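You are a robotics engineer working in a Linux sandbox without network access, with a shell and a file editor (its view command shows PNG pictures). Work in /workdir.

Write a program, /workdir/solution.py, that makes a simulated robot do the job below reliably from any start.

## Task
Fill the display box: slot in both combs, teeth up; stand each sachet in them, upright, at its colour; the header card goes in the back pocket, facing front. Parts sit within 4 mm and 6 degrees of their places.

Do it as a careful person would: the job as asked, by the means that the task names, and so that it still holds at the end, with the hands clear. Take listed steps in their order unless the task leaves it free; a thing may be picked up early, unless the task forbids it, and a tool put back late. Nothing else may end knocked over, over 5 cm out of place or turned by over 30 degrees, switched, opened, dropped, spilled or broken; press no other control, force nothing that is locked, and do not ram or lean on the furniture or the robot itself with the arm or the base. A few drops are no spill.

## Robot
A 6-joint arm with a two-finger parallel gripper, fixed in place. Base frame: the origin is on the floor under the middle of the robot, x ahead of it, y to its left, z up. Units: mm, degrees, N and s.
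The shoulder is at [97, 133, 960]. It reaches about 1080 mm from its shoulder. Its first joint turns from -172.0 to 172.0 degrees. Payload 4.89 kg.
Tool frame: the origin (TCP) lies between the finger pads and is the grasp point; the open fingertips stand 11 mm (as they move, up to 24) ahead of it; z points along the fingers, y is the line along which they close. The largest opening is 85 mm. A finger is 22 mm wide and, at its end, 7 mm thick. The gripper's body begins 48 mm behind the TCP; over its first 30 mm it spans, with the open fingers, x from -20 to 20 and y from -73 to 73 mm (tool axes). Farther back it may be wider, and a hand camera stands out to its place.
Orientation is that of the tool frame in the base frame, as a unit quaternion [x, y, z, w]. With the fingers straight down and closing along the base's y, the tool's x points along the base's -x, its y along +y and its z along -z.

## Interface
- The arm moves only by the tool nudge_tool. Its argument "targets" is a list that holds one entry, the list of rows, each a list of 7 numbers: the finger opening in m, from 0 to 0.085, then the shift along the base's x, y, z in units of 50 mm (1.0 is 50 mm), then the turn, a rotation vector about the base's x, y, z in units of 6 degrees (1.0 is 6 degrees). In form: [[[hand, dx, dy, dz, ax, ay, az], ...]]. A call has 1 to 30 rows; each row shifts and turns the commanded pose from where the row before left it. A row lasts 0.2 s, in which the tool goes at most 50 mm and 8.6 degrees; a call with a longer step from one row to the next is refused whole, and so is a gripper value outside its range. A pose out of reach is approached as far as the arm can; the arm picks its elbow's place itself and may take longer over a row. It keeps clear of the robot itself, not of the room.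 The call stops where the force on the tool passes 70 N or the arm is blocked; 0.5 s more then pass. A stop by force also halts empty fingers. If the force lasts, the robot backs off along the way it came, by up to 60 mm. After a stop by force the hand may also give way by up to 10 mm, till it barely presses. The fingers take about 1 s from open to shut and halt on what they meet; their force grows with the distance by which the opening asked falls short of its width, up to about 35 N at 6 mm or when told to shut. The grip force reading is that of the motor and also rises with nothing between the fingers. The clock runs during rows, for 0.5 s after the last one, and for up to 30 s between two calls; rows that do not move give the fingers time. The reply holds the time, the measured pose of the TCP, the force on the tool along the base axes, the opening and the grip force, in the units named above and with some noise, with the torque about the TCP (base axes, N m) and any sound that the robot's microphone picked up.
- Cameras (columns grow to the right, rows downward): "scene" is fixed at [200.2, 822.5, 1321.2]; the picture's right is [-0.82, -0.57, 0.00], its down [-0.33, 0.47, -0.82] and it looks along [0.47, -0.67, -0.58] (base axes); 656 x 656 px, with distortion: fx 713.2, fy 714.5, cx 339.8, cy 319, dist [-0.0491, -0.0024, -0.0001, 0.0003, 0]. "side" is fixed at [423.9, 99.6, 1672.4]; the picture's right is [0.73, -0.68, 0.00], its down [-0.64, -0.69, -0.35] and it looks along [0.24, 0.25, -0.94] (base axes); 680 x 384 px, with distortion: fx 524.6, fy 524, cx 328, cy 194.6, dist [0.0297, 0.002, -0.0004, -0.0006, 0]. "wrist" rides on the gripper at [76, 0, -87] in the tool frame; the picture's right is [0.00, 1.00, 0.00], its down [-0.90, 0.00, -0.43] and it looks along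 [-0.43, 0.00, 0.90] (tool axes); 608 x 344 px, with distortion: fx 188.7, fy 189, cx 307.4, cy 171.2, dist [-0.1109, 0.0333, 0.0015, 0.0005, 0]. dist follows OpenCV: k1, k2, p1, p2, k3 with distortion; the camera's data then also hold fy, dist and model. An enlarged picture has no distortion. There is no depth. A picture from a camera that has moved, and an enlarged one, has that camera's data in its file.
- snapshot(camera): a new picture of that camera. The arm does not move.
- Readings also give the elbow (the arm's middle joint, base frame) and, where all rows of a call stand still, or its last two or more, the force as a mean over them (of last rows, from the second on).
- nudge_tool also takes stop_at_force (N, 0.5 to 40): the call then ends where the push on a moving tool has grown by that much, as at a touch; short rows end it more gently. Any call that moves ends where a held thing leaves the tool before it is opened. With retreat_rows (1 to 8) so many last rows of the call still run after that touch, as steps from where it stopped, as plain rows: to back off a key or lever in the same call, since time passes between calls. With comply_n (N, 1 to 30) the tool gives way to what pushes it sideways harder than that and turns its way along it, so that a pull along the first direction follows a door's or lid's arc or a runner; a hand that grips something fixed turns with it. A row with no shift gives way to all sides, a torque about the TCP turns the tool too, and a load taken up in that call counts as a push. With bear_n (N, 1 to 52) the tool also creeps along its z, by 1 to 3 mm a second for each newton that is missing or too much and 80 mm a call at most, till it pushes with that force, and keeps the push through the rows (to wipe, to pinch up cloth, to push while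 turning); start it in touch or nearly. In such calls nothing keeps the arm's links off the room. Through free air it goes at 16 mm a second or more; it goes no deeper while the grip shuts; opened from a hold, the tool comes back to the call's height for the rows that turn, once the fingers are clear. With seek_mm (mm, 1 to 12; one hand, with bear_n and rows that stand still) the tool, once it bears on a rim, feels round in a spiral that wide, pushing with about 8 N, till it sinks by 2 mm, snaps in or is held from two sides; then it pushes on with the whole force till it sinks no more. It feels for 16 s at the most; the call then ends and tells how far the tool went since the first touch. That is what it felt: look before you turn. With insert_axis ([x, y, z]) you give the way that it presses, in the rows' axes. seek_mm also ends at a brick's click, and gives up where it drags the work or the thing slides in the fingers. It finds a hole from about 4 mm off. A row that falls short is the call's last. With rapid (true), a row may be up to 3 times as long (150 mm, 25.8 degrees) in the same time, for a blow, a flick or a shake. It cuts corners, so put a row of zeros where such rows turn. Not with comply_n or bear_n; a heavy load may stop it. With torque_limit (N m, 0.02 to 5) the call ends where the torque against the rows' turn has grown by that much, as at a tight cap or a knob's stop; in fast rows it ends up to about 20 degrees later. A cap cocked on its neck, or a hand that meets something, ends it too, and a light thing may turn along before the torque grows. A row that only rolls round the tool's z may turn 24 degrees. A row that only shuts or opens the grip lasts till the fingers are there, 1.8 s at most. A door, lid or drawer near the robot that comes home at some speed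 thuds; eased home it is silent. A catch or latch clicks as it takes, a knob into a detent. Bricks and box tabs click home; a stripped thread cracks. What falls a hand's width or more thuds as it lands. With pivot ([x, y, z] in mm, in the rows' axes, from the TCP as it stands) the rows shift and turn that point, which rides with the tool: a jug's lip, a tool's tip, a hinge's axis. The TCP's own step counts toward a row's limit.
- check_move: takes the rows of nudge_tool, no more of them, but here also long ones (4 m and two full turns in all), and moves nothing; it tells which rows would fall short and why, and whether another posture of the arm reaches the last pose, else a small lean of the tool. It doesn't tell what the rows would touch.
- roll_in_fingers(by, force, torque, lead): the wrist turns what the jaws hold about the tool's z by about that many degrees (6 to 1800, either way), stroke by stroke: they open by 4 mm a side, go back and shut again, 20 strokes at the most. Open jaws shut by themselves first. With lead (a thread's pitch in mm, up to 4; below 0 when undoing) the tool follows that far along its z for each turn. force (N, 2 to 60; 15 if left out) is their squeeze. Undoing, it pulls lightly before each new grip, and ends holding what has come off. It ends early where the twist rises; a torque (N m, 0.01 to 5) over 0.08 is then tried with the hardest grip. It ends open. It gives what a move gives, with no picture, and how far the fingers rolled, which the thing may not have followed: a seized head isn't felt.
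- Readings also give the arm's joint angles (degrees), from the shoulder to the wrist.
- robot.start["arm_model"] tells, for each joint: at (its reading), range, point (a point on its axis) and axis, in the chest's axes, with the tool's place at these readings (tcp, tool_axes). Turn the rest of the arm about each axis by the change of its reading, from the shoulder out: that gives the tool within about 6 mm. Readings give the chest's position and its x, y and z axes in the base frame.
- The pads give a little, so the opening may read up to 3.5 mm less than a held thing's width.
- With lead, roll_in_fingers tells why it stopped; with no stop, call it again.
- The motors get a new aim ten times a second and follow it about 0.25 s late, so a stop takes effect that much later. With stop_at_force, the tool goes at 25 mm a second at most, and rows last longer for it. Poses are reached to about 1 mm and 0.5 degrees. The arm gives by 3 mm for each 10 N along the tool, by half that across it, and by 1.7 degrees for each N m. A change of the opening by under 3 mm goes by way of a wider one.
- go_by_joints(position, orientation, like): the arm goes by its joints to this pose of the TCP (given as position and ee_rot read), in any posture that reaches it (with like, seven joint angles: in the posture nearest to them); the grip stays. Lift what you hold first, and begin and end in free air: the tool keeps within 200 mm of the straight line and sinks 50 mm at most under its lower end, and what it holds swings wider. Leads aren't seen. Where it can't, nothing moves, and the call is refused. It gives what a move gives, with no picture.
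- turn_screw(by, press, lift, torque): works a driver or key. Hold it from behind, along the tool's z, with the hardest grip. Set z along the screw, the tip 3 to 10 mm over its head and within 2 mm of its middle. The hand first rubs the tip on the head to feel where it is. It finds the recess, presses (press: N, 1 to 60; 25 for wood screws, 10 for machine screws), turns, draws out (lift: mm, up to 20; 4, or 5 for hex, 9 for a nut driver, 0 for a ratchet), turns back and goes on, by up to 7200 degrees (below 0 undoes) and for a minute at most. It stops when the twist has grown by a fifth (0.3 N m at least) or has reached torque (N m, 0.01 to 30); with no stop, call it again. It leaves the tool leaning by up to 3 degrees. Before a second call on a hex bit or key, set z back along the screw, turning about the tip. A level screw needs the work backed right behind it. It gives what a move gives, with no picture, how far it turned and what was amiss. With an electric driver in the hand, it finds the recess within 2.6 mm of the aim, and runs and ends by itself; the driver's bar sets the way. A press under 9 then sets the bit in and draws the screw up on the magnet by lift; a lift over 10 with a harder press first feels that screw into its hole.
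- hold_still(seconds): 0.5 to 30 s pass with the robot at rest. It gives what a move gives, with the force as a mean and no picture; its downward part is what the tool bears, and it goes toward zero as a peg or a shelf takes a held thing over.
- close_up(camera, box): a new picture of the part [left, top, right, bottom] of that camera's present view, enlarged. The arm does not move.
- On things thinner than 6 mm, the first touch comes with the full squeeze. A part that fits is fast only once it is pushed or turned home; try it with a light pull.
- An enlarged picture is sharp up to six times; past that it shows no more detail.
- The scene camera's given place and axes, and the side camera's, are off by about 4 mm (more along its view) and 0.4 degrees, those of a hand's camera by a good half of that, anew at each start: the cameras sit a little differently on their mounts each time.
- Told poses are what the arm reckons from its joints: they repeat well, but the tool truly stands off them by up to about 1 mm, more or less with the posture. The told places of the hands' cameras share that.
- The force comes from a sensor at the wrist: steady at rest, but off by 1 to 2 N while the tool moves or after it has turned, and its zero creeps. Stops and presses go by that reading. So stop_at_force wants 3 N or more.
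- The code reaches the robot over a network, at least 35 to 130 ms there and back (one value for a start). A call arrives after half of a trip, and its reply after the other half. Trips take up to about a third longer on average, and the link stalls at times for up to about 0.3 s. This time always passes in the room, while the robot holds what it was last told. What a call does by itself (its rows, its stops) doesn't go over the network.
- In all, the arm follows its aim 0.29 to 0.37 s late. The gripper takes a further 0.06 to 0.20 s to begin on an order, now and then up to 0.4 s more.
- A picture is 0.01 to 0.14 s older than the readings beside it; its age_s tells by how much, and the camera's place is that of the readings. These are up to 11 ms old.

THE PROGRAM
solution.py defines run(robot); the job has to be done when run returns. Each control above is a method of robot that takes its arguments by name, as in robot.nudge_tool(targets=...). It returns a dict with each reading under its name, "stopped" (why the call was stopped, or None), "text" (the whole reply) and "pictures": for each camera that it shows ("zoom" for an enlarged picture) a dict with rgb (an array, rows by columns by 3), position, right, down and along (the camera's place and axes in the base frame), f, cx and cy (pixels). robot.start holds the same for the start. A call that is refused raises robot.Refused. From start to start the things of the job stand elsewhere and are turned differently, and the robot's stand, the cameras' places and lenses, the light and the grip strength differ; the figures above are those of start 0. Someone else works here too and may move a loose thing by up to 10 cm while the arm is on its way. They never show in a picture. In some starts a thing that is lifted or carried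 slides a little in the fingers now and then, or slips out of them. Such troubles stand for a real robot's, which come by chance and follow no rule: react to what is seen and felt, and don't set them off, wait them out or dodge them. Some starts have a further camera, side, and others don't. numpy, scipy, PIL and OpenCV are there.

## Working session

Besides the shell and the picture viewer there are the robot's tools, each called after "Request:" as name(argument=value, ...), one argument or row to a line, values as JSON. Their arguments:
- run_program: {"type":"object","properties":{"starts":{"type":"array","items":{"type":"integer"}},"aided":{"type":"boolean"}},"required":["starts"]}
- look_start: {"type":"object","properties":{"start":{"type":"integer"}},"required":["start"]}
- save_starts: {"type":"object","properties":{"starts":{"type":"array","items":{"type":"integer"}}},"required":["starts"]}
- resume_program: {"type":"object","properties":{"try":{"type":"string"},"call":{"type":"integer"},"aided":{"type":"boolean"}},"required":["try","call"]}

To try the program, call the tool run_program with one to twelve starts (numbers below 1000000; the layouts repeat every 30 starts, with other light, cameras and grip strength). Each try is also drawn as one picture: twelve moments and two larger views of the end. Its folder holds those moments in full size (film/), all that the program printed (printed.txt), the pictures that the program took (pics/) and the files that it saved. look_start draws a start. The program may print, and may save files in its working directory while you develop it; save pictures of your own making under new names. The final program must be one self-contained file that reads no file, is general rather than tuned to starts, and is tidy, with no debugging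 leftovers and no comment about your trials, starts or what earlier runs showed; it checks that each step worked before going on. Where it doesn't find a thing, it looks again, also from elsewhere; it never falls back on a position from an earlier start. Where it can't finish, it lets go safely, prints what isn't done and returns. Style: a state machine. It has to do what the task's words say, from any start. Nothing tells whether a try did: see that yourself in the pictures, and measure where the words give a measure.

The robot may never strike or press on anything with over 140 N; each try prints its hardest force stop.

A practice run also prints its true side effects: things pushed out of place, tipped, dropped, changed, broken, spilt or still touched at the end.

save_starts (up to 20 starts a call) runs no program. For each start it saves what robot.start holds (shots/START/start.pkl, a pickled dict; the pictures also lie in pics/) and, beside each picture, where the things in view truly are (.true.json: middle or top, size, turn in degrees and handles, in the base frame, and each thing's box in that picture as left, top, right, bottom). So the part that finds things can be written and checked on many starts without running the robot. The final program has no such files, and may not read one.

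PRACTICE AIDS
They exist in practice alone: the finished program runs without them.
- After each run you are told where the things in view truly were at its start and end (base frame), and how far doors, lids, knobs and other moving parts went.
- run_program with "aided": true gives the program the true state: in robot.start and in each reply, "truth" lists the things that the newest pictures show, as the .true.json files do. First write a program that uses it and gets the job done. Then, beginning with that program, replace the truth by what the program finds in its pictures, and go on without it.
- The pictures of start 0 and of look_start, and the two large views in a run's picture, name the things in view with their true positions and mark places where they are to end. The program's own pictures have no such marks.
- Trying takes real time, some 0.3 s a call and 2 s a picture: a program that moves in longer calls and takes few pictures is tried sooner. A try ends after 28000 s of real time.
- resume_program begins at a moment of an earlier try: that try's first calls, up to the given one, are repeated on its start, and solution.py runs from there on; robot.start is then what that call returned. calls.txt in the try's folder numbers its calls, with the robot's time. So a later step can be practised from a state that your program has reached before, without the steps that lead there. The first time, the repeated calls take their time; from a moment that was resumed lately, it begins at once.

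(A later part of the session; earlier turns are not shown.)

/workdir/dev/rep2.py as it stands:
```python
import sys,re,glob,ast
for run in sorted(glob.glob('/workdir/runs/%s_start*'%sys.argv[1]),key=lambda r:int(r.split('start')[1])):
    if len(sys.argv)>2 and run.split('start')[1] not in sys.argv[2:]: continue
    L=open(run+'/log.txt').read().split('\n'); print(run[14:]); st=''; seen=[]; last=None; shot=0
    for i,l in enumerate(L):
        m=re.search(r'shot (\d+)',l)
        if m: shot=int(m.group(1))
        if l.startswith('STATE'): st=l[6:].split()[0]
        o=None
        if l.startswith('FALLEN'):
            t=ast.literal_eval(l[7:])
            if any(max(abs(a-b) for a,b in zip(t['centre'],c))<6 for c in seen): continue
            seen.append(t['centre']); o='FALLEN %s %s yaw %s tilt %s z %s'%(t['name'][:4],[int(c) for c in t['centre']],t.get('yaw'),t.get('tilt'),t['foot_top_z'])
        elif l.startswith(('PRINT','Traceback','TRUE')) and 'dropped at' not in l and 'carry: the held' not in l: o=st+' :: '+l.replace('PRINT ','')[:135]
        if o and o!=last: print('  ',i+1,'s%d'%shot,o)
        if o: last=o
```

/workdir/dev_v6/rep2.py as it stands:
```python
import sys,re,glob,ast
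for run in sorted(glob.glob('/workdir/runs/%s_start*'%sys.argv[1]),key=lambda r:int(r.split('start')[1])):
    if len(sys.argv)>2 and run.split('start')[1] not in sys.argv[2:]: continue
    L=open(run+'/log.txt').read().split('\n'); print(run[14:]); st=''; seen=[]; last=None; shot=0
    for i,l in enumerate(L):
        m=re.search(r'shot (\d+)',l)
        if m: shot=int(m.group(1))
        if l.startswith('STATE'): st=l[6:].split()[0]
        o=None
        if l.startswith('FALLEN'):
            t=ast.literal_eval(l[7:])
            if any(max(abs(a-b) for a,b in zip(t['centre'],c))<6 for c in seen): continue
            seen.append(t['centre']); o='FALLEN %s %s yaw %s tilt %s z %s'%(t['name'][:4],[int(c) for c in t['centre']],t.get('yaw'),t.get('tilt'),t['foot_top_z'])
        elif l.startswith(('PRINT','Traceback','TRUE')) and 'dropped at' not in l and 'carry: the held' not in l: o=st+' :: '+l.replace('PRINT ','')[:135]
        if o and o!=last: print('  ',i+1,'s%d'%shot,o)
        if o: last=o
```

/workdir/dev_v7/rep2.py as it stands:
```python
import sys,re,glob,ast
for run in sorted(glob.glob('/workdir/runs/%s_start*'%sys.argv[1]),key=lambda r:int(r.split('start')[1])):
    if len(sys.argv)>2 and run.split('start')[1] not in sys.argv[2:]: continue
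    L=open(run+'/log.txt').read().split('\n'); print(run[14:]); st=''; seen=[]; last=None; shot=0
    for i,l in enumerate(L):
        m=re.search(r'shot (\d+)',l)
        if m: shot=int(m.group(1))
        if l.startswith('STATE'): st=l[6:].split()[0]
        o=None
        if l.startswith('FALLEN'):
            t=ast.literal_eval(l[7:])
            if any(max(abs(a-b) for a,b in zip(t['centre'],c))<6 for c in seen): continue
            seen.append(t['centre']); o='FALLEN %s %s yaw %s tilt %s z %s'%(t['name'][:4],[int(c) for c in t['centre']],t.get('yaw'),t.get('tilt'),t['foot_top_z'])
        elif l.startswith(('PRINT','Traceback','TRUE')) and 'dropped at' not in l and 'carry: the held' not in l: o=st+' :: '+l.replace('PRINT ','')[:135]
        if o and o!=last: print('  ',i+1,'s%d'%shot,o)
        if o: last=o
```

```bash
cd /workdir; python3 dev/rep2.py 030 48 40; grep -n "STATE.*header" -A6 runs/030_start48/log.txt | cut -c1-200 | head -90
```

```text
030_start40
   248 s28 lift :: carry: dropped
   539 s60 FALLEN cham [384, 538, 788] yaw 62.0 tilt 0 z [748.0, 828.0]
   540 s60 lift :: carry: dropped
   708 s77 FALLEN hibi [474, 494, 770] yaw 64.0 tilt 55 z [745.0, 795.0]
   709 s77 lift :: carry: dropped
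   760 s84 seek :: found 0.52 [482.3 490.1 761.2] yaw 64 tilt 49 lean 49 z [731. 791.] err [-0.2  9.2 -8.8] yaw -0.0 tilt 55/49.0 cpu 11
   788 s88 seek :: found 0.87 [474.8 492.9 769.7] yaw 63 tilt 54 lean 54 z [744. 795.] err [ 0.6  1.2 -0.3] yaw -0.9 tilt 55/54.3 cpu 11
   790 s88 retrieve :: rescue None cpu 7
   791 s88 retrieve :: the fingers have no way to the fallen red sachet
   848 s93 grasp :: grasp: the fingers met something at the red sachet
   920 s105 FALLEN hibi [476, 495, 760] yaw 64.0 tilt 73 z [746.0, 774.0]
   921 s105 FALLEN hibi [526, 474, 742] yaw 64.0 tilt 59 z [719.0, 765.0]
   922 s105 lift :: carry: dropped
   973 s112 seek :: found 0.56 [533.7 465.9 744.6] yaw 66 tilt 43 lean 43 z [710. 779.] err [ -4.2 -10.3   2.6] yaw 2.0 tilt 59/43.0 cpu 13
   1007 s116 seek :: found 0.75 [527.5 471.5 743.8] yaw 64 tilt 55 lean 55 z [718. 769.] err [-1.6 -2.4  1.8] yaw 0.3 tilt 59/54.9 cpu 13
   1009 s116 retrieve :: rescue None cpu 8
   1010 s116 retrieve :: the fingers have no way to the fallen red sachet
   1048 s123 seek :: found 0.81 [475.6 493.4 760.6] yaw 64 tilt 74 lean 73 z [746. 775.] err [1.6 0.3 0.6] yaw 0.3 tilt 73/73.5 cpu 10
   1050 s123 retrieve :: rescue open 85 at [  2.7 -11.2  42. ] tilt 35/55 slot [415.4 523.5] cpu 4
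   1057 s123 retrieve :: retrieve: stopped in row 3: the held thing left the tool; the commanded pose is now the measured one
   1096 s130 seek :: found 0.85 [476.1 491.  761.9] yaw 64 tilt 71 lean 71 z [746. 778.] err [ 1.3 -0.3  0.9] yaw 0.3 tilt 72/71.4 cpu 9
   1098 s130 retrieve :: rescue open 85 at [-37.3 -11.2  42. ] tilt 35/55 slot [443. 510.] cpu 5
   1106 s130 retrieve :: retrieve: stopped in row 4: the held thing left the tool; the commanded pose is now the measured one
   1144 s137 seek :: found 0.91 [472.7 490.4 760.1] yaw 65 tilt 74 lean 74 z [746. 774.] err [1.6 0.4 1.1] yaw -0.4 tilt 74/74.4 cpu 8
   1146 s137 retrieve :: rescue open 85 at [ 37.3 -18.3  40. ] tilt 39/55 slot [415.4 523.5] cpu 5
   1210 s144 seek :: found 0.53 [416.7 522.2 781.4] yaw 168 tilt 90 lean 1 z [724. 839.] err [ 0.8 -0.6  0.4] yaw 12.8 tilt 90/0.5 cpu 14
   1244 s148 seek :: found 0.50 [416.3 522.4 781.7] yaw 4 tilt 90 lean 0 z [724. 839.] err [ 0.3 -0.6  0.7] yaw 28.9 tilt 90/0.1 cpu 14
   1427 s181 seek :: found 0.96 [525.9 472.5 740.2] yaw 65 tilt 63 lean 63 z [719. 761.] err [-1.4 -0.5  0.2] yaw -0.6 tilt 62/63.1 cpu 7
   1429 s181 retrieve :: rescue None cpu 3
   1430 s181 retrieve :: the fingers have no way to the fallen red sachet
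   1477 s187 insert :: the header card slid in the fingers
   1828 s252 report :: Not done: red sachet in slot 8, red sachet in slot 9, header card
   1843 s254 report :: TRUE BAD [250.7 127.3] ['red sachet in slot 8 [-8.4  2.2 17. ] 90/-90', 'red sachet in slot 9 [-8.4 23.6 17. ] 90/-90', 'header card [-
030_start48
   217 s26 lift :: carry: dropped
   668 s75 FALLEN hibi [620, 531, 737] yaw 36.0 tilt 114 z [718.0, 755.0]
   669 s75 lift :: carry: dropped
   710 s82 seek :: found 0.95 [620.  530.2 738.6] yaw 35 tilt 113 lean 67 z [720. 757.] err [0.4 0.7 1.6] yaw -0.6 tilt 114/67.0 cpu 8
   712 s82 retrieve :: rescue open 85 at [ -2.7 -18.3  40. ] tilt 42/55 slot [574.5 592.1] cpu 2
   720 s82 retrieve :: retrieve: stopped in row 4: the held thing left the tool; the commanded pose is now the measured one
   758 s89 seek :: found 0.97 [622.5 528.1 737.7] yaw 36 tilt 112 lean 68 z [720. 756.] err [0.1 1.  1.7] yaw -0.7 tilt 113/68.0 cpu 9
   760 s89 retrieve :: rescue open 85 at [ -2.7 -18.3  40. ] tilt 41/55 slot [574.5 592.1] cpu 2
   768 s89 retrieve :: retrieve: stopped in row 4: the held thing left the tool; the commanded pose is now the measured one
   806 s96 seek :: found 0.96 [625.6 525.5 737. ] yaw 38 tilt 111 lean 69 z [719. 754.] err [0.4 1.5 2. ] yaw -0.0 tilt 112/69.0 cpu 8
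   808 s96 retrieve :: rescue open 85 at [ -2.7 -18.3  40. ] tilt 41/55 slot [574.5 592.1] cpu 2
   816 s96 retrieve :: retrieve: stopped in row 4: the held thing left the tool; the commanded pose is now the measured one
   854 s103 seek :: found 0.97 [628.4 522.9 734.5] yaw 40 tilt 107 lean 73 z [720. 749.] err [0.4 1.1 1.5] yaw -0.9 tilt 108/73.3 cpu 9
   856 s103 retrieve :: rescue open 85 at [ 37.3 -18.3  40. ] tilt 39/55 slot [574.5 592.1] cpu 2
   863 s103 retrieve :: retrieve: the red sachet is not between the fingers
   901 s110 seek :: found 0.93 [629.5 524.3 731.9] yaw 40 tilt 103 lean 77 z [720. 744.] err [0.8 1.6 1.9] yaw 0.1 tilt 104/76.9 cpu 8
   903 s110 retrieve :: rescue None cpu 2
   904 s110 retrieve :: the fingers have no way to the fallen red sachet
   974 s115 FALLEN hibi [562, 616, 788] yaw 36.0 tilt 0 z [748.0, 828.0]
   975 s115 FALLEN hibi [629, 525, 730] yaw 41.0 tilt 103 z [718.0, 742.0]
   976 s115 lift :: carry: dropped
   1017 s122 seek :: found 0.82 [563.  615.1 788.8] yaw 36 tilt 0 lean 0 z [749. 829.] err [ 0.3 -1.3  0.8] yaw -0.1 tilt 0/0.2 cpu 11
   1019 s122 retrieve :: rescue open 22 at [ 0.  0. 78.] tilt 0/0 slot [542.  646.7] cpu 3
   1148 s140 seek :: found 0.94 [629.9 522.9 731.8] yaw 41 tilt 103 lean 77 z [720. 744.] err [0.  1.4 1.8] yaw 0.1 tilt 104/77.0 cpu 8
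   1150 s140 retrieve :: rescue open 85 at [ 40.  -18.6  40. ] tilt 47/45 slot [543.2 645.6] cpu 2
   1158 s140 retrieve :: retrieve: stopped in row 4: the held thing left the tool; the commanded pose is now the measured one
   1196 s147 seek :: found 0.93 [631.8 523.  723.9] yaw 42 tilt 90 lean 89 z [720. 727.] err [0.1 1.3 0.9] yaw -0.3 tilt 90/89.0 cpu 9
   1198 s147 retrieve :: rescue None cpu 2
   1199 s147 retrieve :: the fingers have no way to the fallen red sachet
   1228 s150 insert :: insert: the place of the header card is out of reach
   1472 s182 report :: Not done: red sachet in slot 9, header card
   1487 s184 report :: TRUE BAD [221.    7.3] ['red sachet in slot 9 [-0.7 21.3  0. ] 0/0', 'header card [-221.    -2.5   -0.5] 2/-7']
1202:STATE approach header card | header card cpu 125
1203-  grip (array([  0.,   0., 125.]), array([180.,  15.,   0.]), 0)
1204-    #506 t888 n4 d[ 7.6 57.4 18.8] -> [654.2, 651.5, 960.1] F[0.1, -1.7, 1.0] T[0.21, 0.07, 0.02] w50.5 q7 -1 
1205-      miss [ 0.3  0.2 -0.1] [-0.04, 0.17, -0.12]
1206-    #507 shot 148 f 610
1207-    #508 t892 n17 d[-13.1  -9.8 -49.5] -> [641.6, 641.3, 910.4] F[0.6, 0.4, 0.9] T[-0.14, 0.14, -0.03] w50.5 q7 -87 
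1208-      miss [0.4 0.2 0.2] [-0.17, -0.04, -0.28]
--
1211:STATE grasp header card | header card cpu 128
1212-    #510 t894 n4 d[ 37.   31.7 -11.5] -> [679.2, 673.1, 899.0] F[0.2, 0.4, 1.4] T[-0.13, 0.11, -0.02] w50.5 q7 -87 
1213-      miss [ 0.6 -0.4  0.1] [-0.23, 0.08, -0.13]
1214-    #511 t897 n6 d[ -0.2   0.1 -50. ] -> [679.0, 672.9, 849.4] F[0.5, 0.7, 0.3] T[-0.11, 0.09, -0.03] w50.5 q7 -87 
1215-      miss [ 0.8 -0.1 -0.3] [-0.0, -0.06, -0.04]
1216-    #512 t899 n3 d[0. 0. 0.] -> [678.9, 672.9, 849.5] F[0.1, 0.3, 0.7] T[-0.1, 0.09, -0.01] w2.8 q7 -87 
1217:STATE lift header card | header card cpu 128
1218-    #513 t900 n4 d[-0.6 -1.  30.2] -> [677.9, 672.7, 879.4] F[0.0, -0.1, -0.2] T[0.01, 0.01, 0.01] w2.8 q7 -87 
1219-      miss [-0.5 -0.2 -0.1] [-0.38, -0.05, -0.11]
1220-    #514 t902 n2 d[-1.6 -1.5 27.8] -> [677.1, 670.7, 907.6] F[-0.1, 0.2, 0.1] T[-0.03, -0.01, -0.02] w2.8 q7 -87 
1221-      miss [ 0.6 -0.5 -0.2] [-0.04, -0.16, -0.04]
1222:STATE carry header card | header card cpu 128
1223-    #515 t904 n9 d[ 157.4 -156.5   68. ] -> [833.3, 514.0, 975.2] F[0.5, 0.7, -0.4] T[-0.13, 0.09, -0.05] w2.8 q7 -108 
1224-      miss [-0.3  0.7 -0.1] [0.32, 0.02, -0.14]
1225-    #516 shot 150 f 360
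1226-  fit display box v1 agree 0.99 colour 0.96 moved [-0.7  1.3  0.   0.   0.  -0.1] err [ 0.  -0.1  1.8] yaw 0.1 tilt 0/0.0
1227:STATE insert header card | header card cpu 128
1228-PRINT insert: the place of the header card is out of reach
1229:STATE recover header card | header card cpu 128
1230-    #517 t906 n1 d[-0.5 -0.2 -0.1] -> [833.4, 514.1, 975.4] F[0.4, 0.1, -0.5] T[-0.04, 0.06, -0.01] w2.8 q7 -108 
1231-      miss [ 0.  -0.2 -0.2] [0.1, -0.04, 0.02]
1232:STATE go_on header card | header card cpu 128
1233:STATE put_back header card | header card cpu 128
1234-    #518 t908 n9 d[-156.9  156.8  -68.1] -> [676.5, 670.8, 907.1] F[0.1, -0.3, 0.4] T[0.04, 0.05, 0.01] w2.8 q7 -87 
1235-      miss [ 0.1 -0.1  0.1] [0.27, 0.2, -0.12]
1236-    #519 t910 n3 d[  1.6   1.4 -27.8] -> [678.4, 672.9, 879.0] F[-1.1, 0.6, 0.5] T[-0.06, -0.13, 0.01] w2.8 q7 -87 
1237-      miss [-0.4 -0.7  0.4] [0.14, 0.22, -0.16]
1238-    #520 t914 n18 d[  0.8   0.5 -35.8] -> [677.7, 672.8, 849.3] F[1.5, 0.2, 0.9] T[-0.06, 0.16, -0.02] w2.8 q7 -87 stopped in row 18: the force on the tool changed by as much as was asked; the co
1239-    #521 t916 n3 d[0. 0. 0.] -> [678.6, 672.5, 849.2] F[0.5, 0.6, -0.7] T[-0.1, 0.01, -0.01] w9.9 q7 -87 
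--
1242:STATE seek header card | header card cpu 128
1243-    #523 t918 n2 d[-1.3 -1.2 22.1] -> [673.6, 668.3, 921.8] F[2.0, 0.3, -1.2] T[-0.07, 0.22, -0.06] w9.9 q7 -87 
1244-      miss [ 0.7 -0.1 -0.4] [-0.05, -0.06, -0.04]
1245-    #524 t922 n16 d[ 127.8 -177.1   81.4] -> [800.5, 491.1, 1002.3] F[0.2, -0.9, -1.2] T[0.19, 0.04, 0.01] w85.2 q7 -22 
1246-      miss [0.7 0.2 0.4] [-0.22, -0.03, -0.01]
1247-    #525 shot 151 f 216
1248-  fit display box v1 agree 0.73 colour 0.81 moved [ 0.4 -1.3  0.   0.   0.   0.1] err [ 0.4 -1.4  1.8] yaw 0.1 tilt 0/0.0
--
1274:STATE choose header card | header card cpu 130
1275:STATE approach header card | header card cpu 130
1276-  grip (array([  0.,   0., 125.]), array([180.,  15.,   0.]), 0)
1277-    #538 t941 n4 d[-43.1 -35.3  17.2] -> [653.6, 653.9, 960.1] F[1.1, -1.9, -0.4] T[0.36, 0.19, 0.02] w50.5 q7 1 
1278-      miss [ 0.1  0.1 -0.4] [0.17, -0.01, 0.07]
1279-    #539 shot 158 f 605
1280-    #540 t946 n17 d[-13.5  -9.2 -54. ] -> [639.3, 644.2, 906.0] F[0.6, -0.3, -1.8] T[0.0, 0.05, -0.01] w50.5 q7 -84 
1281-      miss [-0.1  1.1 -0.2] [-0.34, -0.15, 0.14]
--
1299:STATE grasp header card | header card cpu 135
1300-    #544 t952 n4 d[-30.7 -18.8 -24.3] -> [677.4, 673.7, 899.6] F[1.1, 0.9, -0.9] T[-0.16, 0.11, -0.04] w50.5 q7 -86 
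1301-      miss [ 0.  -0.1 -0.2] [0.24, -0.01, 0.11]
1302-    #545 t955 n6 d[ -0.   -0.  -50.1] -> [676.9, 673.8, 849.2] F[-1.0, -0.7, 0.2] T[0.12, -0.12, 0.06] w50.5 q7 -86 
1303-      miss [-0.4  0.2  0. ] [0.11, 0.15, 0.14]
1304-    #546 t957 n3 d[0. 0. 0.] -> [676.9, 673.8, 849.5] F[-0.1, -1.0, -0.5] T[0.11, 0.0, 0.06] w2.8 q7 -86 
1305:STATE lift header card | header card cpu 135
1306-    #547 t958 n4 d[-1.1 -0.6 30. ] -> [675.7, 673.0, 879.8] F[-1.2, -0.6, -0.5] T[0.1, -0.17, 0.0] w2.8 q7 -86 
1307-      miss [-0.   0.3 -0.5] [0.03, -0.25, -0.05]
1308-    #548 t960 n2 d[-1.6 -1.4 27.7] -> [674.1, 671.8, 907.0] F[-0.3, -1.0, -0.8] T[0.14, -0.06, 0.01] w2.8 q7 -86 
1309-      miss [-0.3  0.2  0.1] [-0.09, -0.01, -0.06]
1310:STATE carry header card | header card cpu 135
1311-    #549 t962 n9 d[ 158.8 -156.6   67.8] -> [832.8, 514.9, 975.4] F[-0.5, 0.5, 0.0] T[-0.05, -0.06, -0.05] w2.8 q7 -108 
1312-      miss [ 0.1  0.3 -0.5] [-0.04, 0.28, 0.15]
1313-    #550 shot 161 f 360
1314-  fit display box v1 agree 0.99 colour 0.98 moved [-0.4  1.2 -0.   0.   0.  -0.1] err [ 0.  -0.2  1.8] yaw 0.1 tilt 0/0.0
1315:STATE insert header card | header card cpu 135
1316-PRINT insert: the place of the header card is out of reach
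1317:STATE recover header card | header card cpu 136
1318-    #551 t963 n1 d[-0.2 -0.2  0.4] -> [832.9, 514.9, 975.6] F[-0.7, -0.5, -0.1] T[0.07, -0.1, 0.01] w2.8 q7 -108 
1319-      miss [ 0.1 -0.1 -0.2] [-0.0, 0.0, -0.0]
1320:STATE go_on header card | header card cpu 136
1321:STATE put_back header card | header card cpu 136
1322-    #552 t966 n9 d[-158.4  156.8  -68.3] -> [674.5, 671.5, 906.9] F[0.0, -0.7, -0.1] T[0.1, -0.01, 0.04] w2.8 q7 -86 
1323-      miss [0.2 0.1 0.3] [-0.36, -0.27, 0.03]
1324-    #553 t968 n3 d[  1.6   1.4 -27.7] -> [676.0, 673.1, 879.8] F[-0.4, -0.1, 0.6] T[0.06, -0.01, 0.01] w2.8 q7 -86 
1325-      miss [ 0.1  0.  -0.4] [0.28, 0.03, 0.02]
1326-    #554 t971 n19 d[  0.9   0.7 -36. ] -> [675.5, 673.0, 856.1] F[0.4, -1.1, -0.2] T[0.12, 0.09, 0.0] w2.8 q7 -86 stopped in row 15: the force on the tool changed by as much as was asked; the com
1327-    #555 t973 n3 d[0. 0. 0.] -> [676.4, 673.0, 856.4] F[0.0, -0.2, 0.6] T[0.04, 0.03, 0.0] w9.9 q7 -86 
--
1330:STATE seek header card | header card cpu 136
1331-    #557 t975 n2 d[-0.9 -1.  15.3] -> [671.9, 669.5, 921.4] F[-0.3, 0.3, -0.1] T[-0.02, -0.03, -0.05] w9.9 q7 -86 
1332-      miss [ 0.  -0.7 -0.1] [-0.14, 0.02, -0.11]
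1333-    #558 t979 n16 d[ 129.5 -177.8   81.5] -> [801.3, 491.1, 1002.1] F[-0.8, -1.7, 0.3] T[0.32, -0.07, -0.01] w84.9 q7 -22 
1334-      miss [ 0.1 -0.4  0.7] [-0.02, -0.19, -0.03]
```

```bash
cd /workdir; grep -l "STATE follow_box" runs/*/log.txt | head -30; echo; grep -h "out of reach\|no grip on" runs/*/log.txt | sort | uniq -c; grep -l "out of reach\|no grip on" runs/*/log.txt; ls runs | sed 's/_.*//' | uniq -c | tr '\n' ' '
```

```text
runs/012_start6/log.txt
runs/012_start9/log.txt
runs/014_start26/log.txt
runs/014_start28/log.txt
runs/018_start66/log.txt
runs/018_start79/log.txt
runs/026_start120/log.txt
runs/026_start121/log.txt
runs/026_start123/log.txt
runs/026_start126/log.txt
runs/026_start127/log.txt
runs/027_start120/log.txt
runs/027_start121/log.txt
runs/027_start122/log.txt
runs/027_start125/log.txt
runs/027_start127/log.txt
runs/027_start129/log.txt
runs/030_start40/log.txt

      1     #101 t152 n19 d[599.9 116.9  60.3] -> [101.6, 351.2, 940.2] F[0.5, -1.0, -0.2] T[0.13, 0.1, -0.02] w84.7 q7 10 out of reach, approached as far as the arm can: row 1 (row 1: the arm would meet the robot's body; short by 30
      1     #103 t154 n19 d[599.9 116.9  60.3] -> [101.6, 351.2, 940.2] F[0.3, -1.0, -0.2] T[0.14, 0.07, -0.02] w84.7 q7 10 out of reach, approached as far as the arm can: row 1 (row 1: the arm would meet the robot's body; short by 30
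      1     #105 t156 n19 d[599.9 116.9  60.3] -> [101.6, 351.2, 940.2] F[0.3, -1.0, -0.1] T[0.13, 0.07, -0.01] w84.7 q7 10 out of reach, approached as far as the arm can: row 1 (row 1: the arm would meet the robot's body; short by 30
      1     #107 t158 n19 d[599.9 116.9  60.3] -> [101.6, 351.2, 940.2] F[0.6, -0.9, -0.2] T[0.14, 0.12, -0.01] w84.7 q7 10 out of reach, approached as far as the arm can: row 1 (row 1: the arm would meet the robot's body; short by 30
      1     #109 t160 n19 d[599.9 116.9  60.3] -> [101.6, 351.2, 940.2] F[0.7, -1.3, -0.5] T[0.18, 0.13, -0.02] w84.7 q7 10 out of reach, approached as far as the arm can: row 1 (row 1: the arm would meet the robot's body; short by 30
      1     #111 t161 n19 d[599.9 116.9  60.3] -> [101.6, 351.2, 940.2] F[0.7, -0.9, -0.3] T[0.13, 0.14, -0.02] w84.7 q7 10 out of reach, approached as far as the arm can: row 1 (row 1: the arm would meet the robot's body; short by 30
      1     #113 t163 n19 d[599.9 116.9  60.3] -> [101.6, 351.2, 940.2] F[0.2, -1.0, -0.2] T[0.14, 0.06, -0.02] w84.7 q7 10 out of reach, approached as far as the arm can: row 1 (row 1: the arm would meet the robot's body; short by 30
      1     #115 t165 n19 d[599.9 116.9  60.3] -> [101.6, 351.2, 940.2] F[0.6, -0.9, -0.2] T[0.13, 0.12, -0.03] w84.7 q7 10 out of reach, approached as far as the arm can: row 1 (row 1: the arm would meet the robot's body; short by 30
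      1     #117 t167 n19 d[599.9 116.9  60.3] -> [101.6, 351.2, 940.2] F[0.7, -1.0, -0.3] T[0.12, 0.13, -0.03] w84.7 q7 10 out of reach, approached as far as the arm can: row 1 (row 1: the arm would meet the robot's body; short by 30
      1     #119 t169 n19 d[599.9 116.9  60.3] -> [101.6, 351.2, 940.2] F[0.8, -0.8, -0.1] T[0.11, 0.13, -0.02] w84.7 q7 10 out of reach, approached as far as the arm can: row 1 (row 1: the arm would meet the robot's body; short by 30
      1     #12 t29 n23 d[  -5.5   29.9 -123. ] -> [879.0, 375.5, 1039.2] F[-0.4, 0.3, 2.3] T[-0.01, 0.01, 0.1] w85.0 q7 -38 out of reach, approached as far as the arm can: row 5 (row 5: joint 3 at its end (1 is at the shoulder); short
      1     #121 t170 n19 d[599.9 116.9  60.3] -> [101.6, 351.2, 940.2] F[0.7, -0.9, -0.2] T[0.12, 0.13, -0.03] w84.7 q7 10 out of reach, approached as far as the arm can: row 1 (row 1: the arm would meet the robot's body; short by 30
      1     #1228 t2310 n3 d[0. 0. 0.] -> [477.9, 476.1, 810.1] F[0.0, -0.7, 0.2] T[0.11, 0.01, -0.02] w22.4 q7 -12 out of reach, approached as far as the arm can: row 1 (row 1: the arm can't take that pose from this posture; 
      1     #123 t172 n19 d[599.9 116.9  60.3] -> [101.6, 351.2, 940.2] F[0.6, -0.8, 0.0] T[0.12, 0.11, -0.02] w84.7 q7 10 out of reach, approached as far as the arm can: row 1 (row 1: the arm would meet the robot's body; short by 30
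      1     #125 t174 n19 d[599.9 116.9  60.3] -> [101.6, 351.2, 940.2] F[0.5, -0.9, 0.3] T[0.13, 0.1, -0.01] w84.7 q7 10 out of reach, approached as far as the arm can: row 1 (row 1: the arm would meet the robot's body; short by 30
      1     #127 t176 n19 d[599.9 116.9  60.3] -> [101.6, 351.2, 940.2] F[0.7, -0.9, 0.1] T[0.12, 0.11, -0.02] w84.7 q7 10 out of reach, approached as far as the arm can: row 1 (row 1: the arm would meet the robot's body; short by 30
      1     #129 t178 n19 d[599.9 116.9  60.3] -> [101.6, 351.2, 940.2] F[0.6, -1.0, 0.3] T[0.13, 0.11, -0.02] w84.7 q7 10 out of reach, approached as far as the arm can: row 1 (row 1: the arm would meet the robot's body; short by 30
      1     #131 t180 n19 d[599.9 116.9  60.3] -> [101.6, 351.2, 940.2] F[0.6, -1.3, 0.1] T[0.18, 0.1, -0.02] w84.7 q7 10 out of reach, approached as far as the arm can: row 1 (row 1: the arm would meet the robot's body; short by 30
      1     #133 t182 n19 d[599.9 116.9  60.3] -> [101.6, 351.2, 940.2] F[0.7, -0.9, 0.0] T[0.12, 0.12, -0.01] w84.7 q7 10 out of reach, approached as far as the arm can: row 1 (row 1: the arm would meet the robot's body; short by 30
      1     #135 t183 n19 d[599.9 116.9  60.3] -> [101.6, 351.2, 940.2] F[1.0, -1.1, -0.2] T[0.15, 0.15, -0.01] w84.7 q7 10 out of reach, approached as far as the arm can: row 1 (row 1: the arm would meet the robot's body; short by 30
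      1     #137 t185 n19 d[599.9 116.9  60.3] -> [101.6, 351.2, 940.2] F[1.0, -1.0, -0.2] T[0.14, 0.15, -0.02] w84.7 q7 10 out of reach, approached as far as the arm can: row 1 (row 1: the arm would meet the robot's body; short by 30
      1     #15 t36 n23 d[  -5.3   29.9 -122.7] -> [878.9, 374.7, 1038.4] F[-1.1, 0.0, 2.2] T[0.04, -0.09, 0.08] w85.0 q7 -38 out of reach, approached as far as the arm can: row 5 (row 5: joint 3 at its end (1 is at the shoulder); short
      1     #18 t44 n23 d[  -5.3   29.4 -123.2] -> [880.3, 375.0, 1038.8] F[-1.1, -0.2, 1.8] T[0.06, -0.12, 0.08] w85.0 q7 -35 out of reach, approached as far as the arm can: row 5 (row 5: joint 3 at its end (1 is at the shoulder); short
      1     #21 t50 n23 d[  -5.    29.9 -122.5] -> [879.5, 375.5, 1038.8] F[-0.8, 0.2, 2.4] T[0.01, -0.04, 0.07] w85.0 q7 -38 out of reach, approached as far as the arm can: row 5 (row 5: joint 3 at its end (1 is at the shoulder); short
      1     #24 t57 n23 d[  -4.8   29.7 -123.1] -> [878.6, 375.5, 1039.2] F[-1.2, -0.1, 1.5] T[0.07, -0.12, 0.08] w85.0 q7 -38 out of reach, approached as far as the arm can: row 5 (row 5: joint 3 at its end (1 is at the shoulder); short
      1     #27 t64 n23 d[  -5.6   29.7 -122.7] -> [879.1, 375.0, 1038.5] F[-1.1, 0.1, 2.5] T[0.03, -0.08, 0.07] w85.0 q7 -38 out of reach, approached as far as the arm can: row 5 (row 5: joint 3 at its end (1 is at the shoulder); short
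      1     #3 t9 n23 d[  -4.6   29.3 -122. ] -> [878.6, 376.5, 1038.8] F[0.1, 0.2, 2.6] T[0.02, 0.07, 0.09] w85.0 q7 -38 out of reach, approached as far as the arm can: row 5 (row 5: joint 3 at its end (1 is at the shoulder); short
      1     #30 t71 n23 d[  -5.    29.9 -122.7] -> [878.6, 375.3, 1039.5] F[-1.1, 0.4, 3.4] T[-0.03, -0.09, 0.07] w85.0 q7 -38 out of reach, approached as far as the arm can: row 5 (row 5: joint 3 at its end (1 is at the shoulder); short
      1     #33 t78 n23 d[  -5.4   29.5 -122.5] -> [879.8, 375.4, 1037.7] F[-0.7, -0.1, 2.8] T[0.06, -0.02, 0.08] w85.0 q7 -35 out of reach, approached as far as the arm can: row 5 (row 5: joint 3 at its end (1 is at the shoulder); short
      1     #36 t84 n23 d[  -5.8   30.1 -123.2] -> [879.9, 375.0, 1039.3] F[-1.1, -0.3, 2.9] T[0.08, -0.08, 0.08] w85.0 q7 -38 out of reach, approached as far as the arm can: row 5 (row 5: joint 3 at its end (1 is at the shoulder); short
      1     #39 t91 n23 d[  -4.9   29.8 -122.5] -> [878.9, 376.2, 1038.4] F[-1.0, 0.5, 3.4] T[-0.04, -0.07, 0.06] w85.0 q7 -38 out of reach, approached as far as the arm can: row 5 (row 5: joint 3 at its end (1 is at the shoulder); short
      1     #42 t97 n23 d[  -5.8   30.8 -122.7] -> [879.3, 375.4, 1038.5] F[-0.8, -0.6, 2.1] T[0.12, -0.05, 0.09] w85.0 q7 -38 out of reach, approached as far as the arm can: row 5 (row 5: joint 3 at its end (1 is at the shoulder); short
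      1     #45 t104 n23 d[  -5.1   31.  -122.5] -> [878.6, 375.2, 1039.4] F[-0.4, 0.5, 2.5] T[-0.02, -0.01, 0.06] w85.0 q7 -38 out of reach, approached as far as the arm can: row 5 (row 5: joint 3 at its end (1 is at the shoulder); short
      1     #48 t111 n23 d[  -6.2   30.1 -122.8] -> [879.3, 375.6, 1038.5] F[-0.5, 0.0, 2.6] T[0.04, -0.02, 0.08] w85.0 q7 -38 out of reach, approached as far as the arm can: row 5 (row 5: joint 3 at its end (1 is at the shoulder); short
      1     #51 t117 n23 d[  -5.1   30.  -122.9] -> [878.9, 375.2, 1038.7] F[-0.4, 0.1, 2.9] T[0.01, 0.02, 0.08] w85.0 q7 -38 out of reach, approached as far as the arm can: row 5 (row 5: joint 3 at its end (1 is at the shoulder); short
      1     #52 t107 n7 d[  51.5 -158.3    0. ] -> [101.7, 351.2, 940.1] F[0.4, -0.6, 0.0] T[0.07, 0.08, -0.01] w84.7 q7 10 out of reach, approached as far as the arm can: row 2 (row 2: the arm would meet the robot's body; short by 32
      1     #54 t124 n23 d[  -5.    29.8 -123.4] -> [878.5, 375.8, 1038.9] F[-0.8, 0.4, 2.9] T[-0.02, -0.04, 0.09] w85.0 q7 -38 out of reach, approached as far as the arm can: row 5 (row 5: joint 3 at its end (1 is at the shoulder); short
      1     #55 t110 n19 d[599.9 116.9  60.3] -> [101.6, 351.2, 940.2] F[0.5, -0.8, 0.0] T[0.11, 0.1, 0.0] w84.7 q7 10 out of reach, approached as far as the arm can: row 1 (row 1: the arm would meet the robot's body; short by 30
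      1     #57 t130 n23 d[  -6.2   30.1 -122.6] -> [879.5, 374.8, 1039.1] F[-1.0, 1.0, 2.6] T[-0.1, -0.09, 0.05] w85.0 q7 -38 out of reach, approached as far as the arm can: row 5 (row 5: joint 3 at its end (1 is at the shoulder); short
      1     #58 t113 n19 d[599.9 116.9  60.3] -> [101.6, 351.2, 940.2] F[0.7, -0.9, -0.2] T[0.11, 0.11, -0.01] w84.7 q7 10 out of reach, approached as far as the arm can: row 1 (row 1: the arm would meet the robot's body; short by 30
      1     #6 t16 n23 d[  -6.    30.2 -122.8] -> [878.9, 375.2, 1039.2] F[-1.1, -0.4, 2.8] T[0.08, -0.09, 0.09] w85.0 q7 -38 out of reach, approached as far as the arm can: row 5 (row 5: joint 3 at its end (1 is at the shoulder); short
      1     #60 t137 n23 d[  -4.8   30.1 -122.4] -> [878.7, 376.1, 1039.0] F[-0.7, 0.1, 3.1] T[0.02, -0.04, 0.07] w85.0 q7 -38 out of reach, approached as far as the arm can: row 5 (row 5: joint 3 at its end (1 is at the shoulder); short
      1     #61 t115 n19 d[599.9 116.9  60.3] -> [101.6, 351.2, 940.2] F[0.5, -1.0, -0.5] T[0.13, 0.11, -0.02] w84.7 q7 10 out of reach, approached as far as the arm can: row 1 (row 1: the arm would meet the robot's body; short by 30
      1     #63 t144 n23 d[  -5.2   30.5 -122.1] -> [878.8, 374.7, 1038.5] F[-0.6, 0.3, 2.4] T[-0.01, -0.04, 0.06] w85.0 q7 -38 out of reach, approached as far as the arm can: row 5 (row 5: joint 3 at its end (1 is at the shoulder); short
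      1     #64 t118 n19 d[599.9 116.9  60.3] -> [101.6, 351.2, 940.2] F[0.8, -1.0, -0.3] T[0.11, 0.13, -0.02] w84.7 q7 10 out of reach, approached as far as the arm can: row 1 (row 1: the arm would meet the robot's body; short by 30
      1     #66 t150 n23 d[  -5.7   30.  -122.7] -> [878.8, 375.3, 1037.8] F[-0.9, 0.3, 2.1] T[-0.01, -0.09, 0.07] w85.0 q7 -38 out of reach, approached as far as the arm can: row 5 (row 5: joint 3 at its end (1 is at the shoulder); short
      1     #67 t121 n19 d[599.9 116.9  60.3] -> [101.6, 351.2, 940.2] F[0.7, -0.6, -0.4] T[0.06, 0.13, -0.02] w84.7 q7 10 out of reach, approached as far as the arm can: row 1 (row 1: the arm would meet the robot's body; short by 30
      1     #69 t157 n23 d[  -6.    30.6 -123.2] -> [878.9, 375.3, 1039.3] F[-1.0, -0.5, 2.5] T[0.12, -0.08, 0.08] w85.0 q7 -38 out of reach, approached as far as the arm can: row 5 (row 5: joint 3 at its end (1 is at the shoulder); short
      1     #70 t124 n19 d[599.9 116.9  60.3] -> [101.6, 351.2, 940.2] F[0.5, -0.6, -0.5] T[0.06, 0.09, -0.01] w84.7 q7 10 out of reach, approached as far as the arm can: row 1 (row 1: the arm would meet the robot's body; short by 30
      1     #72 t165 n23 d[  -5.3   29.9 -123.1] -> [879.3, 375.3, 1038.9] F[-0.9, 0.3, 2.3] T[-0.01, -0.07, 0.07] w85.0 q7 -38 out of reach, approached as far as the arm can: row 5 (row 5: joint 3 at its end (1 is at the shoulder); short
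      1     #73 t126 n19 d[599.9 116.9  60.3] -> [101.6, 351.2, 940.2] F[0.3, -0.6, -0.4] T[0.07, 0.07, -0.02] w84.7 q7 10 out of reach, approached as far as the arm can: row 1 (row 1: the arm would meet the robot's body; short by 30
      1     #75 t171 n23 d[  -5.4   29.6 -122.5] -> [879.9, 375.2, 1038.9] F[-0.9, -0.4, 2.5] T[0.09, -0.06, 0.08] w85.0 q7 -35 out of reach, approached as far as the arm can: row 5 (row 5: joint 3 at its end (1 is at the shoulder); short
      1     #76 t129 n19 d[599.9 116.9  60.3] -> [101.6, 351.2, 940.2] F[0.7, -0.5, -0.2] T[0.05, 0.12, 0.0] w84.7 q7 10 out of reach, approached as far as the arm can: row 1 (row 1: the arm would meet the robot's body; short by 30
      1     #78 t178 n23 d[  -5.4   30.2 -122.9] -> [879.1, 375.0, 1038.2] F[-1.2, -0.2, 3.7] T[0.04, -0.09, 0.07] w85.0 q7 -38 out of reach, approached as far as the arm can: row 5 (row 5: joint 3 at its end (1 is at the shoulder); short
      1     #79 t132 n19 d[599.9 116.9  60.3] -> [101.6, 351.2, 940.2] F[0.6, -0.7, -0.3] T[0.08, 0.11, -0.01] w84.7 q7 10 out of reach, approached as far as the arm can: row 1 (row 1: the arm would meet the robot's body; short by 30
      1     #81 t134 n19 d[599.9 116.9  60.3] -> [101.6, 351.2, 940.2] F[0.6, -0.5, -0.8] T[0.05, 0.12, -0.01] w84.7 q7 10 out of reach, approached as far as the arm can: row 1 (row 1: the arm would meet the robot's body; short by 30
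      1     #83 t136 n19 d[599.9 116.9  60.3] -> [101.6, 351.2, 940.2] F[0.7, -0.7, -0.4] T[0.08, 0.12, -0.01] w84.7 q7 10 out of reach, approached as far as the arm can: row 1 (row 1: the arm would meet the robot's body; short by 30
      1     #85 t138 n19 d[599.9 116.9  60.3] -> [101.6, 351.2, 940.2] F[0.6, -0.8, -0.4] T[0.08, 0.12, 0.0] w84.7 q7 10 out of reach, approached as far as the arm can: row 1 (row 1: the arm would meet the robot's body; short by 30
      1     #87 t139 n19 d[599.9 116.9  60.3] -> [101.6, 351.2, 940.2] F[0.6, -0.3, -0.4] T[0.03, 0.11, -0.01] w84.7 q7 10 out of reach, approached as far as the arm can: row 1 (row 1: the arm would meet the robot's body; short by 30
      1     #89 t141 n19 d[599.9 116.9  60.3] -> [101.6, 351.2, 940.2] F[0.7, -0.9, -0.2] T[0.11, 0.12, -0.01] w84.7 q7 10 out of reach, approached as far as the arm can: row 1 (row 1: the arm would meet the robot's body; short by 30
      1     #9 t23 n22 d[  -5.3   29.8 -122.6] -> [879.1, 374.7, 1038.3] F[-1.4, 0.0, 2.5] T[0.03, -0.13, 0.08] w85.0 q7 -36 out of reach, approached as far as the arm can: row 5 (row 5: joint 3 at its end (1 is at the shoulder); short
      1     #91 t143 n19 d[599.9 116.9  60.3] -> [101.6, 351.2, 940.2] F[0.7, -0.8, -0.2] T[0.09, 0.13, -0.01] w84.7 q7 10 out of reach, approached as far as the arm can: row 1 (row 1: the arm would meet the robot's body; short by 30
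      1     #93 t145 n19 d[599.9 116.9  60.3] -> [101.6, 351.2, 940.2] F[0.8, -0.9, -0.1] T[0.12, 0.15, -0.01] w84.7 q7 10 out of reach, approached as far as the arm can: row 1 (row 1: the arm would meet the robot's body; short by 30
      1     #95 t147 n19 d[599.9 116.9  60.3] -> [101.6, 351.2, 940.2] F[0.4, -0.5, -0.1] T[0.04, 0.09, -0.01] w84.7 q7 10 out of reach, approached as far as the arm can: row 1 (row 1: the arm would meet the robot's body; short by 30
      1     #97 t148 n19 d[599.9 116.9  60.3] -> [101.6, 351.2, 940.2] F[0.6, -0.7, -0.1] T[0.07, 0.11, -0.01] w84.7 q7 10 out of reach, approached as far as the arm can: row 1 (row 1: the arm would meet the robot's body; short by 30
      1     #99 t150 n19 d[599.9 116.9  60.3] -> [101.6, 351.2, 940.2] F[0.5, -0.5, 0.0] T[0.05, 0.11, -0.01] w84.7 q7 10 out of reach, approached as far as the arm can: row 1 (row 1: the arm would meet the robot's body; short by 30
     42 PRINT approach: no grip on the green sachet reaches its place
      6 PRINT approach: no grip on the header card reaches its place
      4 PRINT approach: no grip on the red sachet reaches its place
      8 PRINT approach: no grip on the yellow sachet reaches its place
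      5 PRINT carry: the place of the header card is out of reach
      4 PRINT insert: the place of the header card is out of reach
runs/010_start13/log.txt
runs/012_start11/log.txt
runs/012_start13/log.txt
runs/012_start16/log.txt
runs/013_start16/log.txt
runs/015_start52/log.txt
runs/017_start68/log.txt
runs/018_start66/log.txt
runs/025_start108/log.txt
runs/027_start120/log.txt
runs/027_start121/log.txt
runs/027_start122/log.txt
runs/027_start125/log.txt
runs/027_start126/log.txt
runs/027_start127/log.txt
runs/027_start129/log.txt
runs/029_start25/log.txt
runs/029_start3/log.txt
runs/030_start37/log.txt
runs/030_start48/log.txt
      1 002       1 004       1 005       1 006       1 007       8 008       1 009       4 010       4 011      12 012      12 013      12 014      12 015       2 016      12 017      12 018      10 019       2 020       1 021       1 022       1 023       8 024       8 025       8 026      10 027      12 028       8 029       8 030 
```

```bash
cd /workdir/dev; cat reach2.py devlib.py; cat rep.py; cat finals.py
```

```text
import sys; sys.path.insert(0,'dev')
from reach import *
for s in range(30):
    th={}
    for f in glob.glob(f'shots/{s}/pics/*.true.json'):
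        for t in json.load(open(f))['things']: th[(t['name'],tuple(t['centre']))]=t
    th=list(th.values()); b=[t for t in th if t['name']=='display box'][0]; c=[t for t in th if t['name']=='header card'][0]
    def best(dx,dy,dyaw,z,off=55,amax=45):
        y=b['yaw']; p=np.array([*b['centre'][:2],z])+dx*u(y)+dy*u(y+90)+61*u(y+dyaw+90); cy=wrap(y+dyaw,-45)
        return min((round(stretch(p-off*u(cy),down(cy,a))),a) for a in range(0,amax+1,5))
    def pick(z,off=55):
        cy=wrap(c['yaw'],-45); return [round(stretch(np.array([*c['centre'][:2],z])-off*u(cy),down(cy,a))) for a in (0,15,30,45)]
    if best(0,0,0,953,0,0)[0]>805 or pick(900,0)[0]>805:
        print(s,'z953 centre',best(0,0,0,953,0,0),'z953',best(0,0,0,953),'z905',best(0,0,0,905),'| pull25',best(0,-25,0,905),'pull45',best(0,-45,0,905),best(0,-45,0,953),'turn-15',best(0,0,-15,905),'| pick885',pick(885,0),pick(885))
import pickle, glob, sys, time, os
D=os.path.dirname(os.path.abspath(__file__))
for f in sorted(glob.glob(D+'/p[0-9]_*.py')): exec(compile(open(f).read(), f, 'exec'))
np.set_printoptions(precision=2, suppress=True, linewidth=170)
def tile(ims, n):
    h=max(i.shape[0] for i in ims)+4; w=max(i.shape[1] for i in ims)+4
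    o=np.zeros(((len(ims)+n-1)//n*h,n*w,3),np.uint8)
    for k,i in enumerate(ims): o[k//n*h:k//n*h+i.shape[0],k%n*w:k%n*w+i.shape[1]]=i
    return o
def save(ims, n, name='a'): cv2.imwrite('/workdir/pics/%s.jpg'%name, tile(ims,n), [cv2.IMWRITE_JPEG_QUALITY,90])
def tool_of(s):
    T=pose(*s['p']); T[:3,:3]=Rotation.from_quat(s['q']).as_matrix(); return T
def view_of(s, mount):
    if s.get('cam','wrist')!='wrist': return View(s['pic'])
    return View(s['pic'], mount, Body('hand', hand_shape(s.get('w',85)), tool_of(s)))
def draw(view, bodies, others=(), sc=1.5, text='', gamma=0.7):
    im=(255*(view.rgb[...,::-1]/255)**gamma).astype(np.uint8); im=cv2.resize(im,None,fx=sc,fy=sc,interpolation=cv2.INTER_CUBIC)
    for t in [t for b in bodies for t in traces_of(b,[view],[*bodies,*others])]:
        o,s=t.nearest_edges(1.5)
        for p,oo,ss in zip(t.pixels,o,s):
            cv2.circle(im,tuple(np.round(((p+0.5)*sc-0.5)*8).astype(int)),8,(255,255,0) if abs(oo)<1 and ss>0.35 else (255,0,255),-1,cv2.LINE_AA,3)
    cv2.putText(im,text,(5,18),0,0.55,(0,255,255),1,cv2.LINE_AA)
    return im
def bodies_of(truth):
    out=[]
    for t in truth:
        n=t['name']
        if 'yaw' not in t: continue
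        sh={'display box':BOX,'card comb':COMB,'header card':CARD}.get(n); yaw=t['yaw']; col=None
        if n.endswith(' sachet'): sh=SACHET; col={'mint':'green','chamomile':'yellow','hibiscus':'red'}[n.split()[0]]
        if sh is None: continue
        z=720 if n.endswith(('rack','box')) else t['centre'][2]-sh.size[2]/2
        out.append(Body(n,sh,pose(*t['centre'][:2],z,0,0,yaw),col))
    return out
def load(run):
    S=pickle.load(open('/workdir/runs/%s/shots.pkl'%run,'rb'))['shots']
    for s in S:
        if 'jpg' in s['pic']: s['pic']['rgb']=cv2.imdecode(s['pic']['jpg'],1)
    return S
def believed(s):
    out=[]
    for n,c,p,h in s['bodies']:
        sh={'display box':BOX,'comb':COMB,'header card':CARD}.get(n,SACHET); b=Body(n,sh,p.copy(),c); b.h=h; out.append(b)
    return out
NAMES={"comb": "card comb", "green sachet": "mint sachet", "yellow sachet": "chamomile sachet", "red sachet": "hibiscus sachet"}
def true_of(b,truth):
    c=transform(b.pose,b.shape.size*(0,0,.5)); T=[t for t in truth if t['name']==NAMES.get(b.name,b.name) and 'yaw' in t]
    if not T: return np.full(3,np.nan),np.nan,np.nan
    t=min(T,key=lambda t:norm(t['centre']-c))
    return (c-t['centre'])@pose(rz=heading(b.pose))[:3,:3], wrapped(heading(b.pose)-t['yaw'],180), t['tilt']
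LAST=[0]; _fe=fit_edges
def fit_edges(*a): LAST[0]=_fe(*a); return LAST[0]
def runs(n): return sorted((r[14:] for r in glob.glob('/workdir/runs/%s_start*'%n)),key=lambda r:int(r.split('start')[1]))
import sys,re,glob
for run in sorted(glob.glob('/workdir/runs/%s_start*'%sys.argv[1]),key=lambda r:int(r.split('start')[1])):
    L=open(run+'/log.txt').read().split('\n')
    t=[l for l in L if l.startswith('    #') and ' t' in l[:14]][-1].split()[1]
    print(run[14:],t,[l for l in L if l.startswith('STATE')][-1].split('cpu')[1],[l.strip() for l in L if 'mount' in l][:1])
    st=''
    for i,l in enumerate(L):
        if l.startswith('STATE'): st=l[6:].split('cpu')[0]
        if l.startswith(("PRINT","Traceback","TRUE","FALLEN")) and 'is filled' not in l: print('   ',i+1,st,'::',l[:170])
import re,glob,sys,numpy as np
rows=[]
for a in sys.argv[1:]:
  for f in glob.glob('/workdir/runs/%s_*/log.txt'%a):
    for l in open(f):
        m=re.match(r'  final (.*) \[(.*)\] tilt (\S+) yaw (\S+)',l)
        if m: rows.append((f[14:-8],m.group(1),np.array(m.group(2).split(),float),float(m.group(3)),float(m.group(4))))
for kind in ('comb','sachet','card'):
    R=[r for r in rows if kind in r[1] and np.linalg.norm(r[2])<12]
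    E=np.array([r[2] for r in R]); T=np.array([r[3] for r in R])
    print(kind,len(R),'mean',E.mean(0).round(2),'sd',E.std(0).round(2),'max',np.abs(E).max(0),'tilt hist',np.bincount(T.astype(int)))
    for r in sorted(R,key=lambda r:-np.linalg.norm(r[2]))[:(8 if kind=='sachet' else 3)]: print('    ',r[0],r[1],r[2],round(np.linalg.norm(r[2]),1),r[3],r[4])
```

```bash
cd /workdir; for r in 018_start66 018_start79 014_start26 014_start28 017_start68 015_start52 025_start108; do echo == $r; grep -n "^PRINT\|follow_box\|^TRUE" runs/$r/log.txt | cut -c1-130 | awk '{k=$0; sub(/^[0-9]+:/,"",k); if(!(k in s)){s[k]=1; print}}' | head -8; grep "fit display box" runs/$r/log.txt | awk -F'moved' '{print $2}' | tr -d '[]' | awk '{if ($1*$1+$2*$2>100) print "   box moved",$1,$2,$6}' | head -3; done; cat dev/reach.py | head -30
```

```text
== 018_start66
209:PRINT carry: stopped in row 11: the held thing left the tool; the commanded pose is now the measured one
365:PRINT approach: no grip on the green sachet reaches its place
709:STATE follow_box red sachet | red sachet in slot 9 cpu 50
973:PRINT Not done: green sachet in slot 3
988:TRUE BAD [23.1  3. ] ['green sachet in slot 3 [-1.2 23.1  0. ] 0/0']
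== 018_start79
606:STATE follow_box red sachet | red sachet in slot 9 cpu 27
721:PRINT The display box is filled.
736:TRUE ok [1.1 1. ] []
== 014_start26
553:STATE follow_box red sachet | red sachet in slot 9 cpu 28
665:PRINT The display box is filled.
680:TRUE ok [3.5 5. ] []
== 014_start28
561:STATE follow_box red sachet | red sachet in slot 9 cpu 29
668:PRINT The display box is filled.
683:TRUE ok [1.4 4. ] []
== 017_start68
254:PRINT lift: the green sachet is not between the fingers
317:PRINT approach: no grip on the green sachet reaches its place
1017:PRINT Not done: green sachet in slot 3
1032:TRUE BAD [21.7  1. ] ['green sachet in slot 3 [ 0.4 21.7  0. ] 0/0']
== 015_start52
730:PRINT approach: no grip on the yellow sachet reaches its place
884:PRINT Not done: yellow sachet in slot 6
899:TRUE ok [2.2 5. ] []
== 025_start108
76:PRINT injected 20
99:PRINT the header card slid in the fingers
100:PRINT insert: the place of the header card is out of reach
106:PRINT carry: the place of the header card is out of reach
158:PRINT Not done: header card
162:TRUE BAD [215.    5.4] ['header card [-215.    -4.9   -0.5] 2/-5']
import numpy as np, json, glob
from scipy.spatial.transform import Rotation as Rot
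def down(yaw, pitch=0.0):
    return (Rot.from_euler('z', yaw, degrees=True) * Rot.from_euler('y', -pitch, degrees=True) * Rot.from_quat([0,1,0,0])).as_matrix()
def stretch(p, R):
    w = np.array(p) - 242*R[:,2] - [60,0,960]
    q1 = np.arctan2(w[1], w[0]) - np.arcsin(133/np.hypot(w[0], w[1]))
    a = np.array([-np.sin(q1), np.cos(q1), 0]); d = np.cross(R[:,2], a); d /= np.linalg.norm(d)
    if d @ w < 0: d = -d
    return np.linalg.norm(w - 133*a - 100*d)
def u(y): return np.array([np.cos(np.radians(y)), np.sin(np.radians(y)), 0])
def wrap(a, mid, per=180): return (a-mid+per/2) % per - per/2 + mid
if __name__ == '__main__':
  for s in range(30):
    th={}
    for f in glob.glob(f'shots/{s}/pics/*.true.json'):
        for t in json.load(open(f))['things']: th[(t['name'],tuple(t['centre']))]=t
    th=list(th.values()); b=[t for t in th if t['name']=='display box'][0]
    B=lambda x,y,z: np.array([*b['centre'][:2],0])+x*u(b['yaw'])+y*u(b['yaw']+90)+[0,0,z]
    def need(p, yaw, off):
        for a in range(0,91,5):
            if stretch(p-off*u(yaw), down(yaw,a))<=808: return a
        return 99
    sy=wrap(b['yaw']+90,45); cy=wrap(b['yaw'],-45)
    print(s,'sachet pick',max(need(np.array([*t['centre'][:2],900]),wrap(t['yaw'],45),0) for t in th if t['name'].endswith('sachet')),
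      'place',[need(B(x,-4,910),sy,0) for x in (-86,0,86)],
      'comb',[need(B(0,25,825),cy,o) for o in (0,43,86)], 'card',[need(B(0,61,925),cy,o) for o in (0,30,60)],
      'card pick',[need(np.array([*t['centre'][:2],925]),wrap(t['yaw'],-45),0) for t in th if t['name']=='header card'])
```

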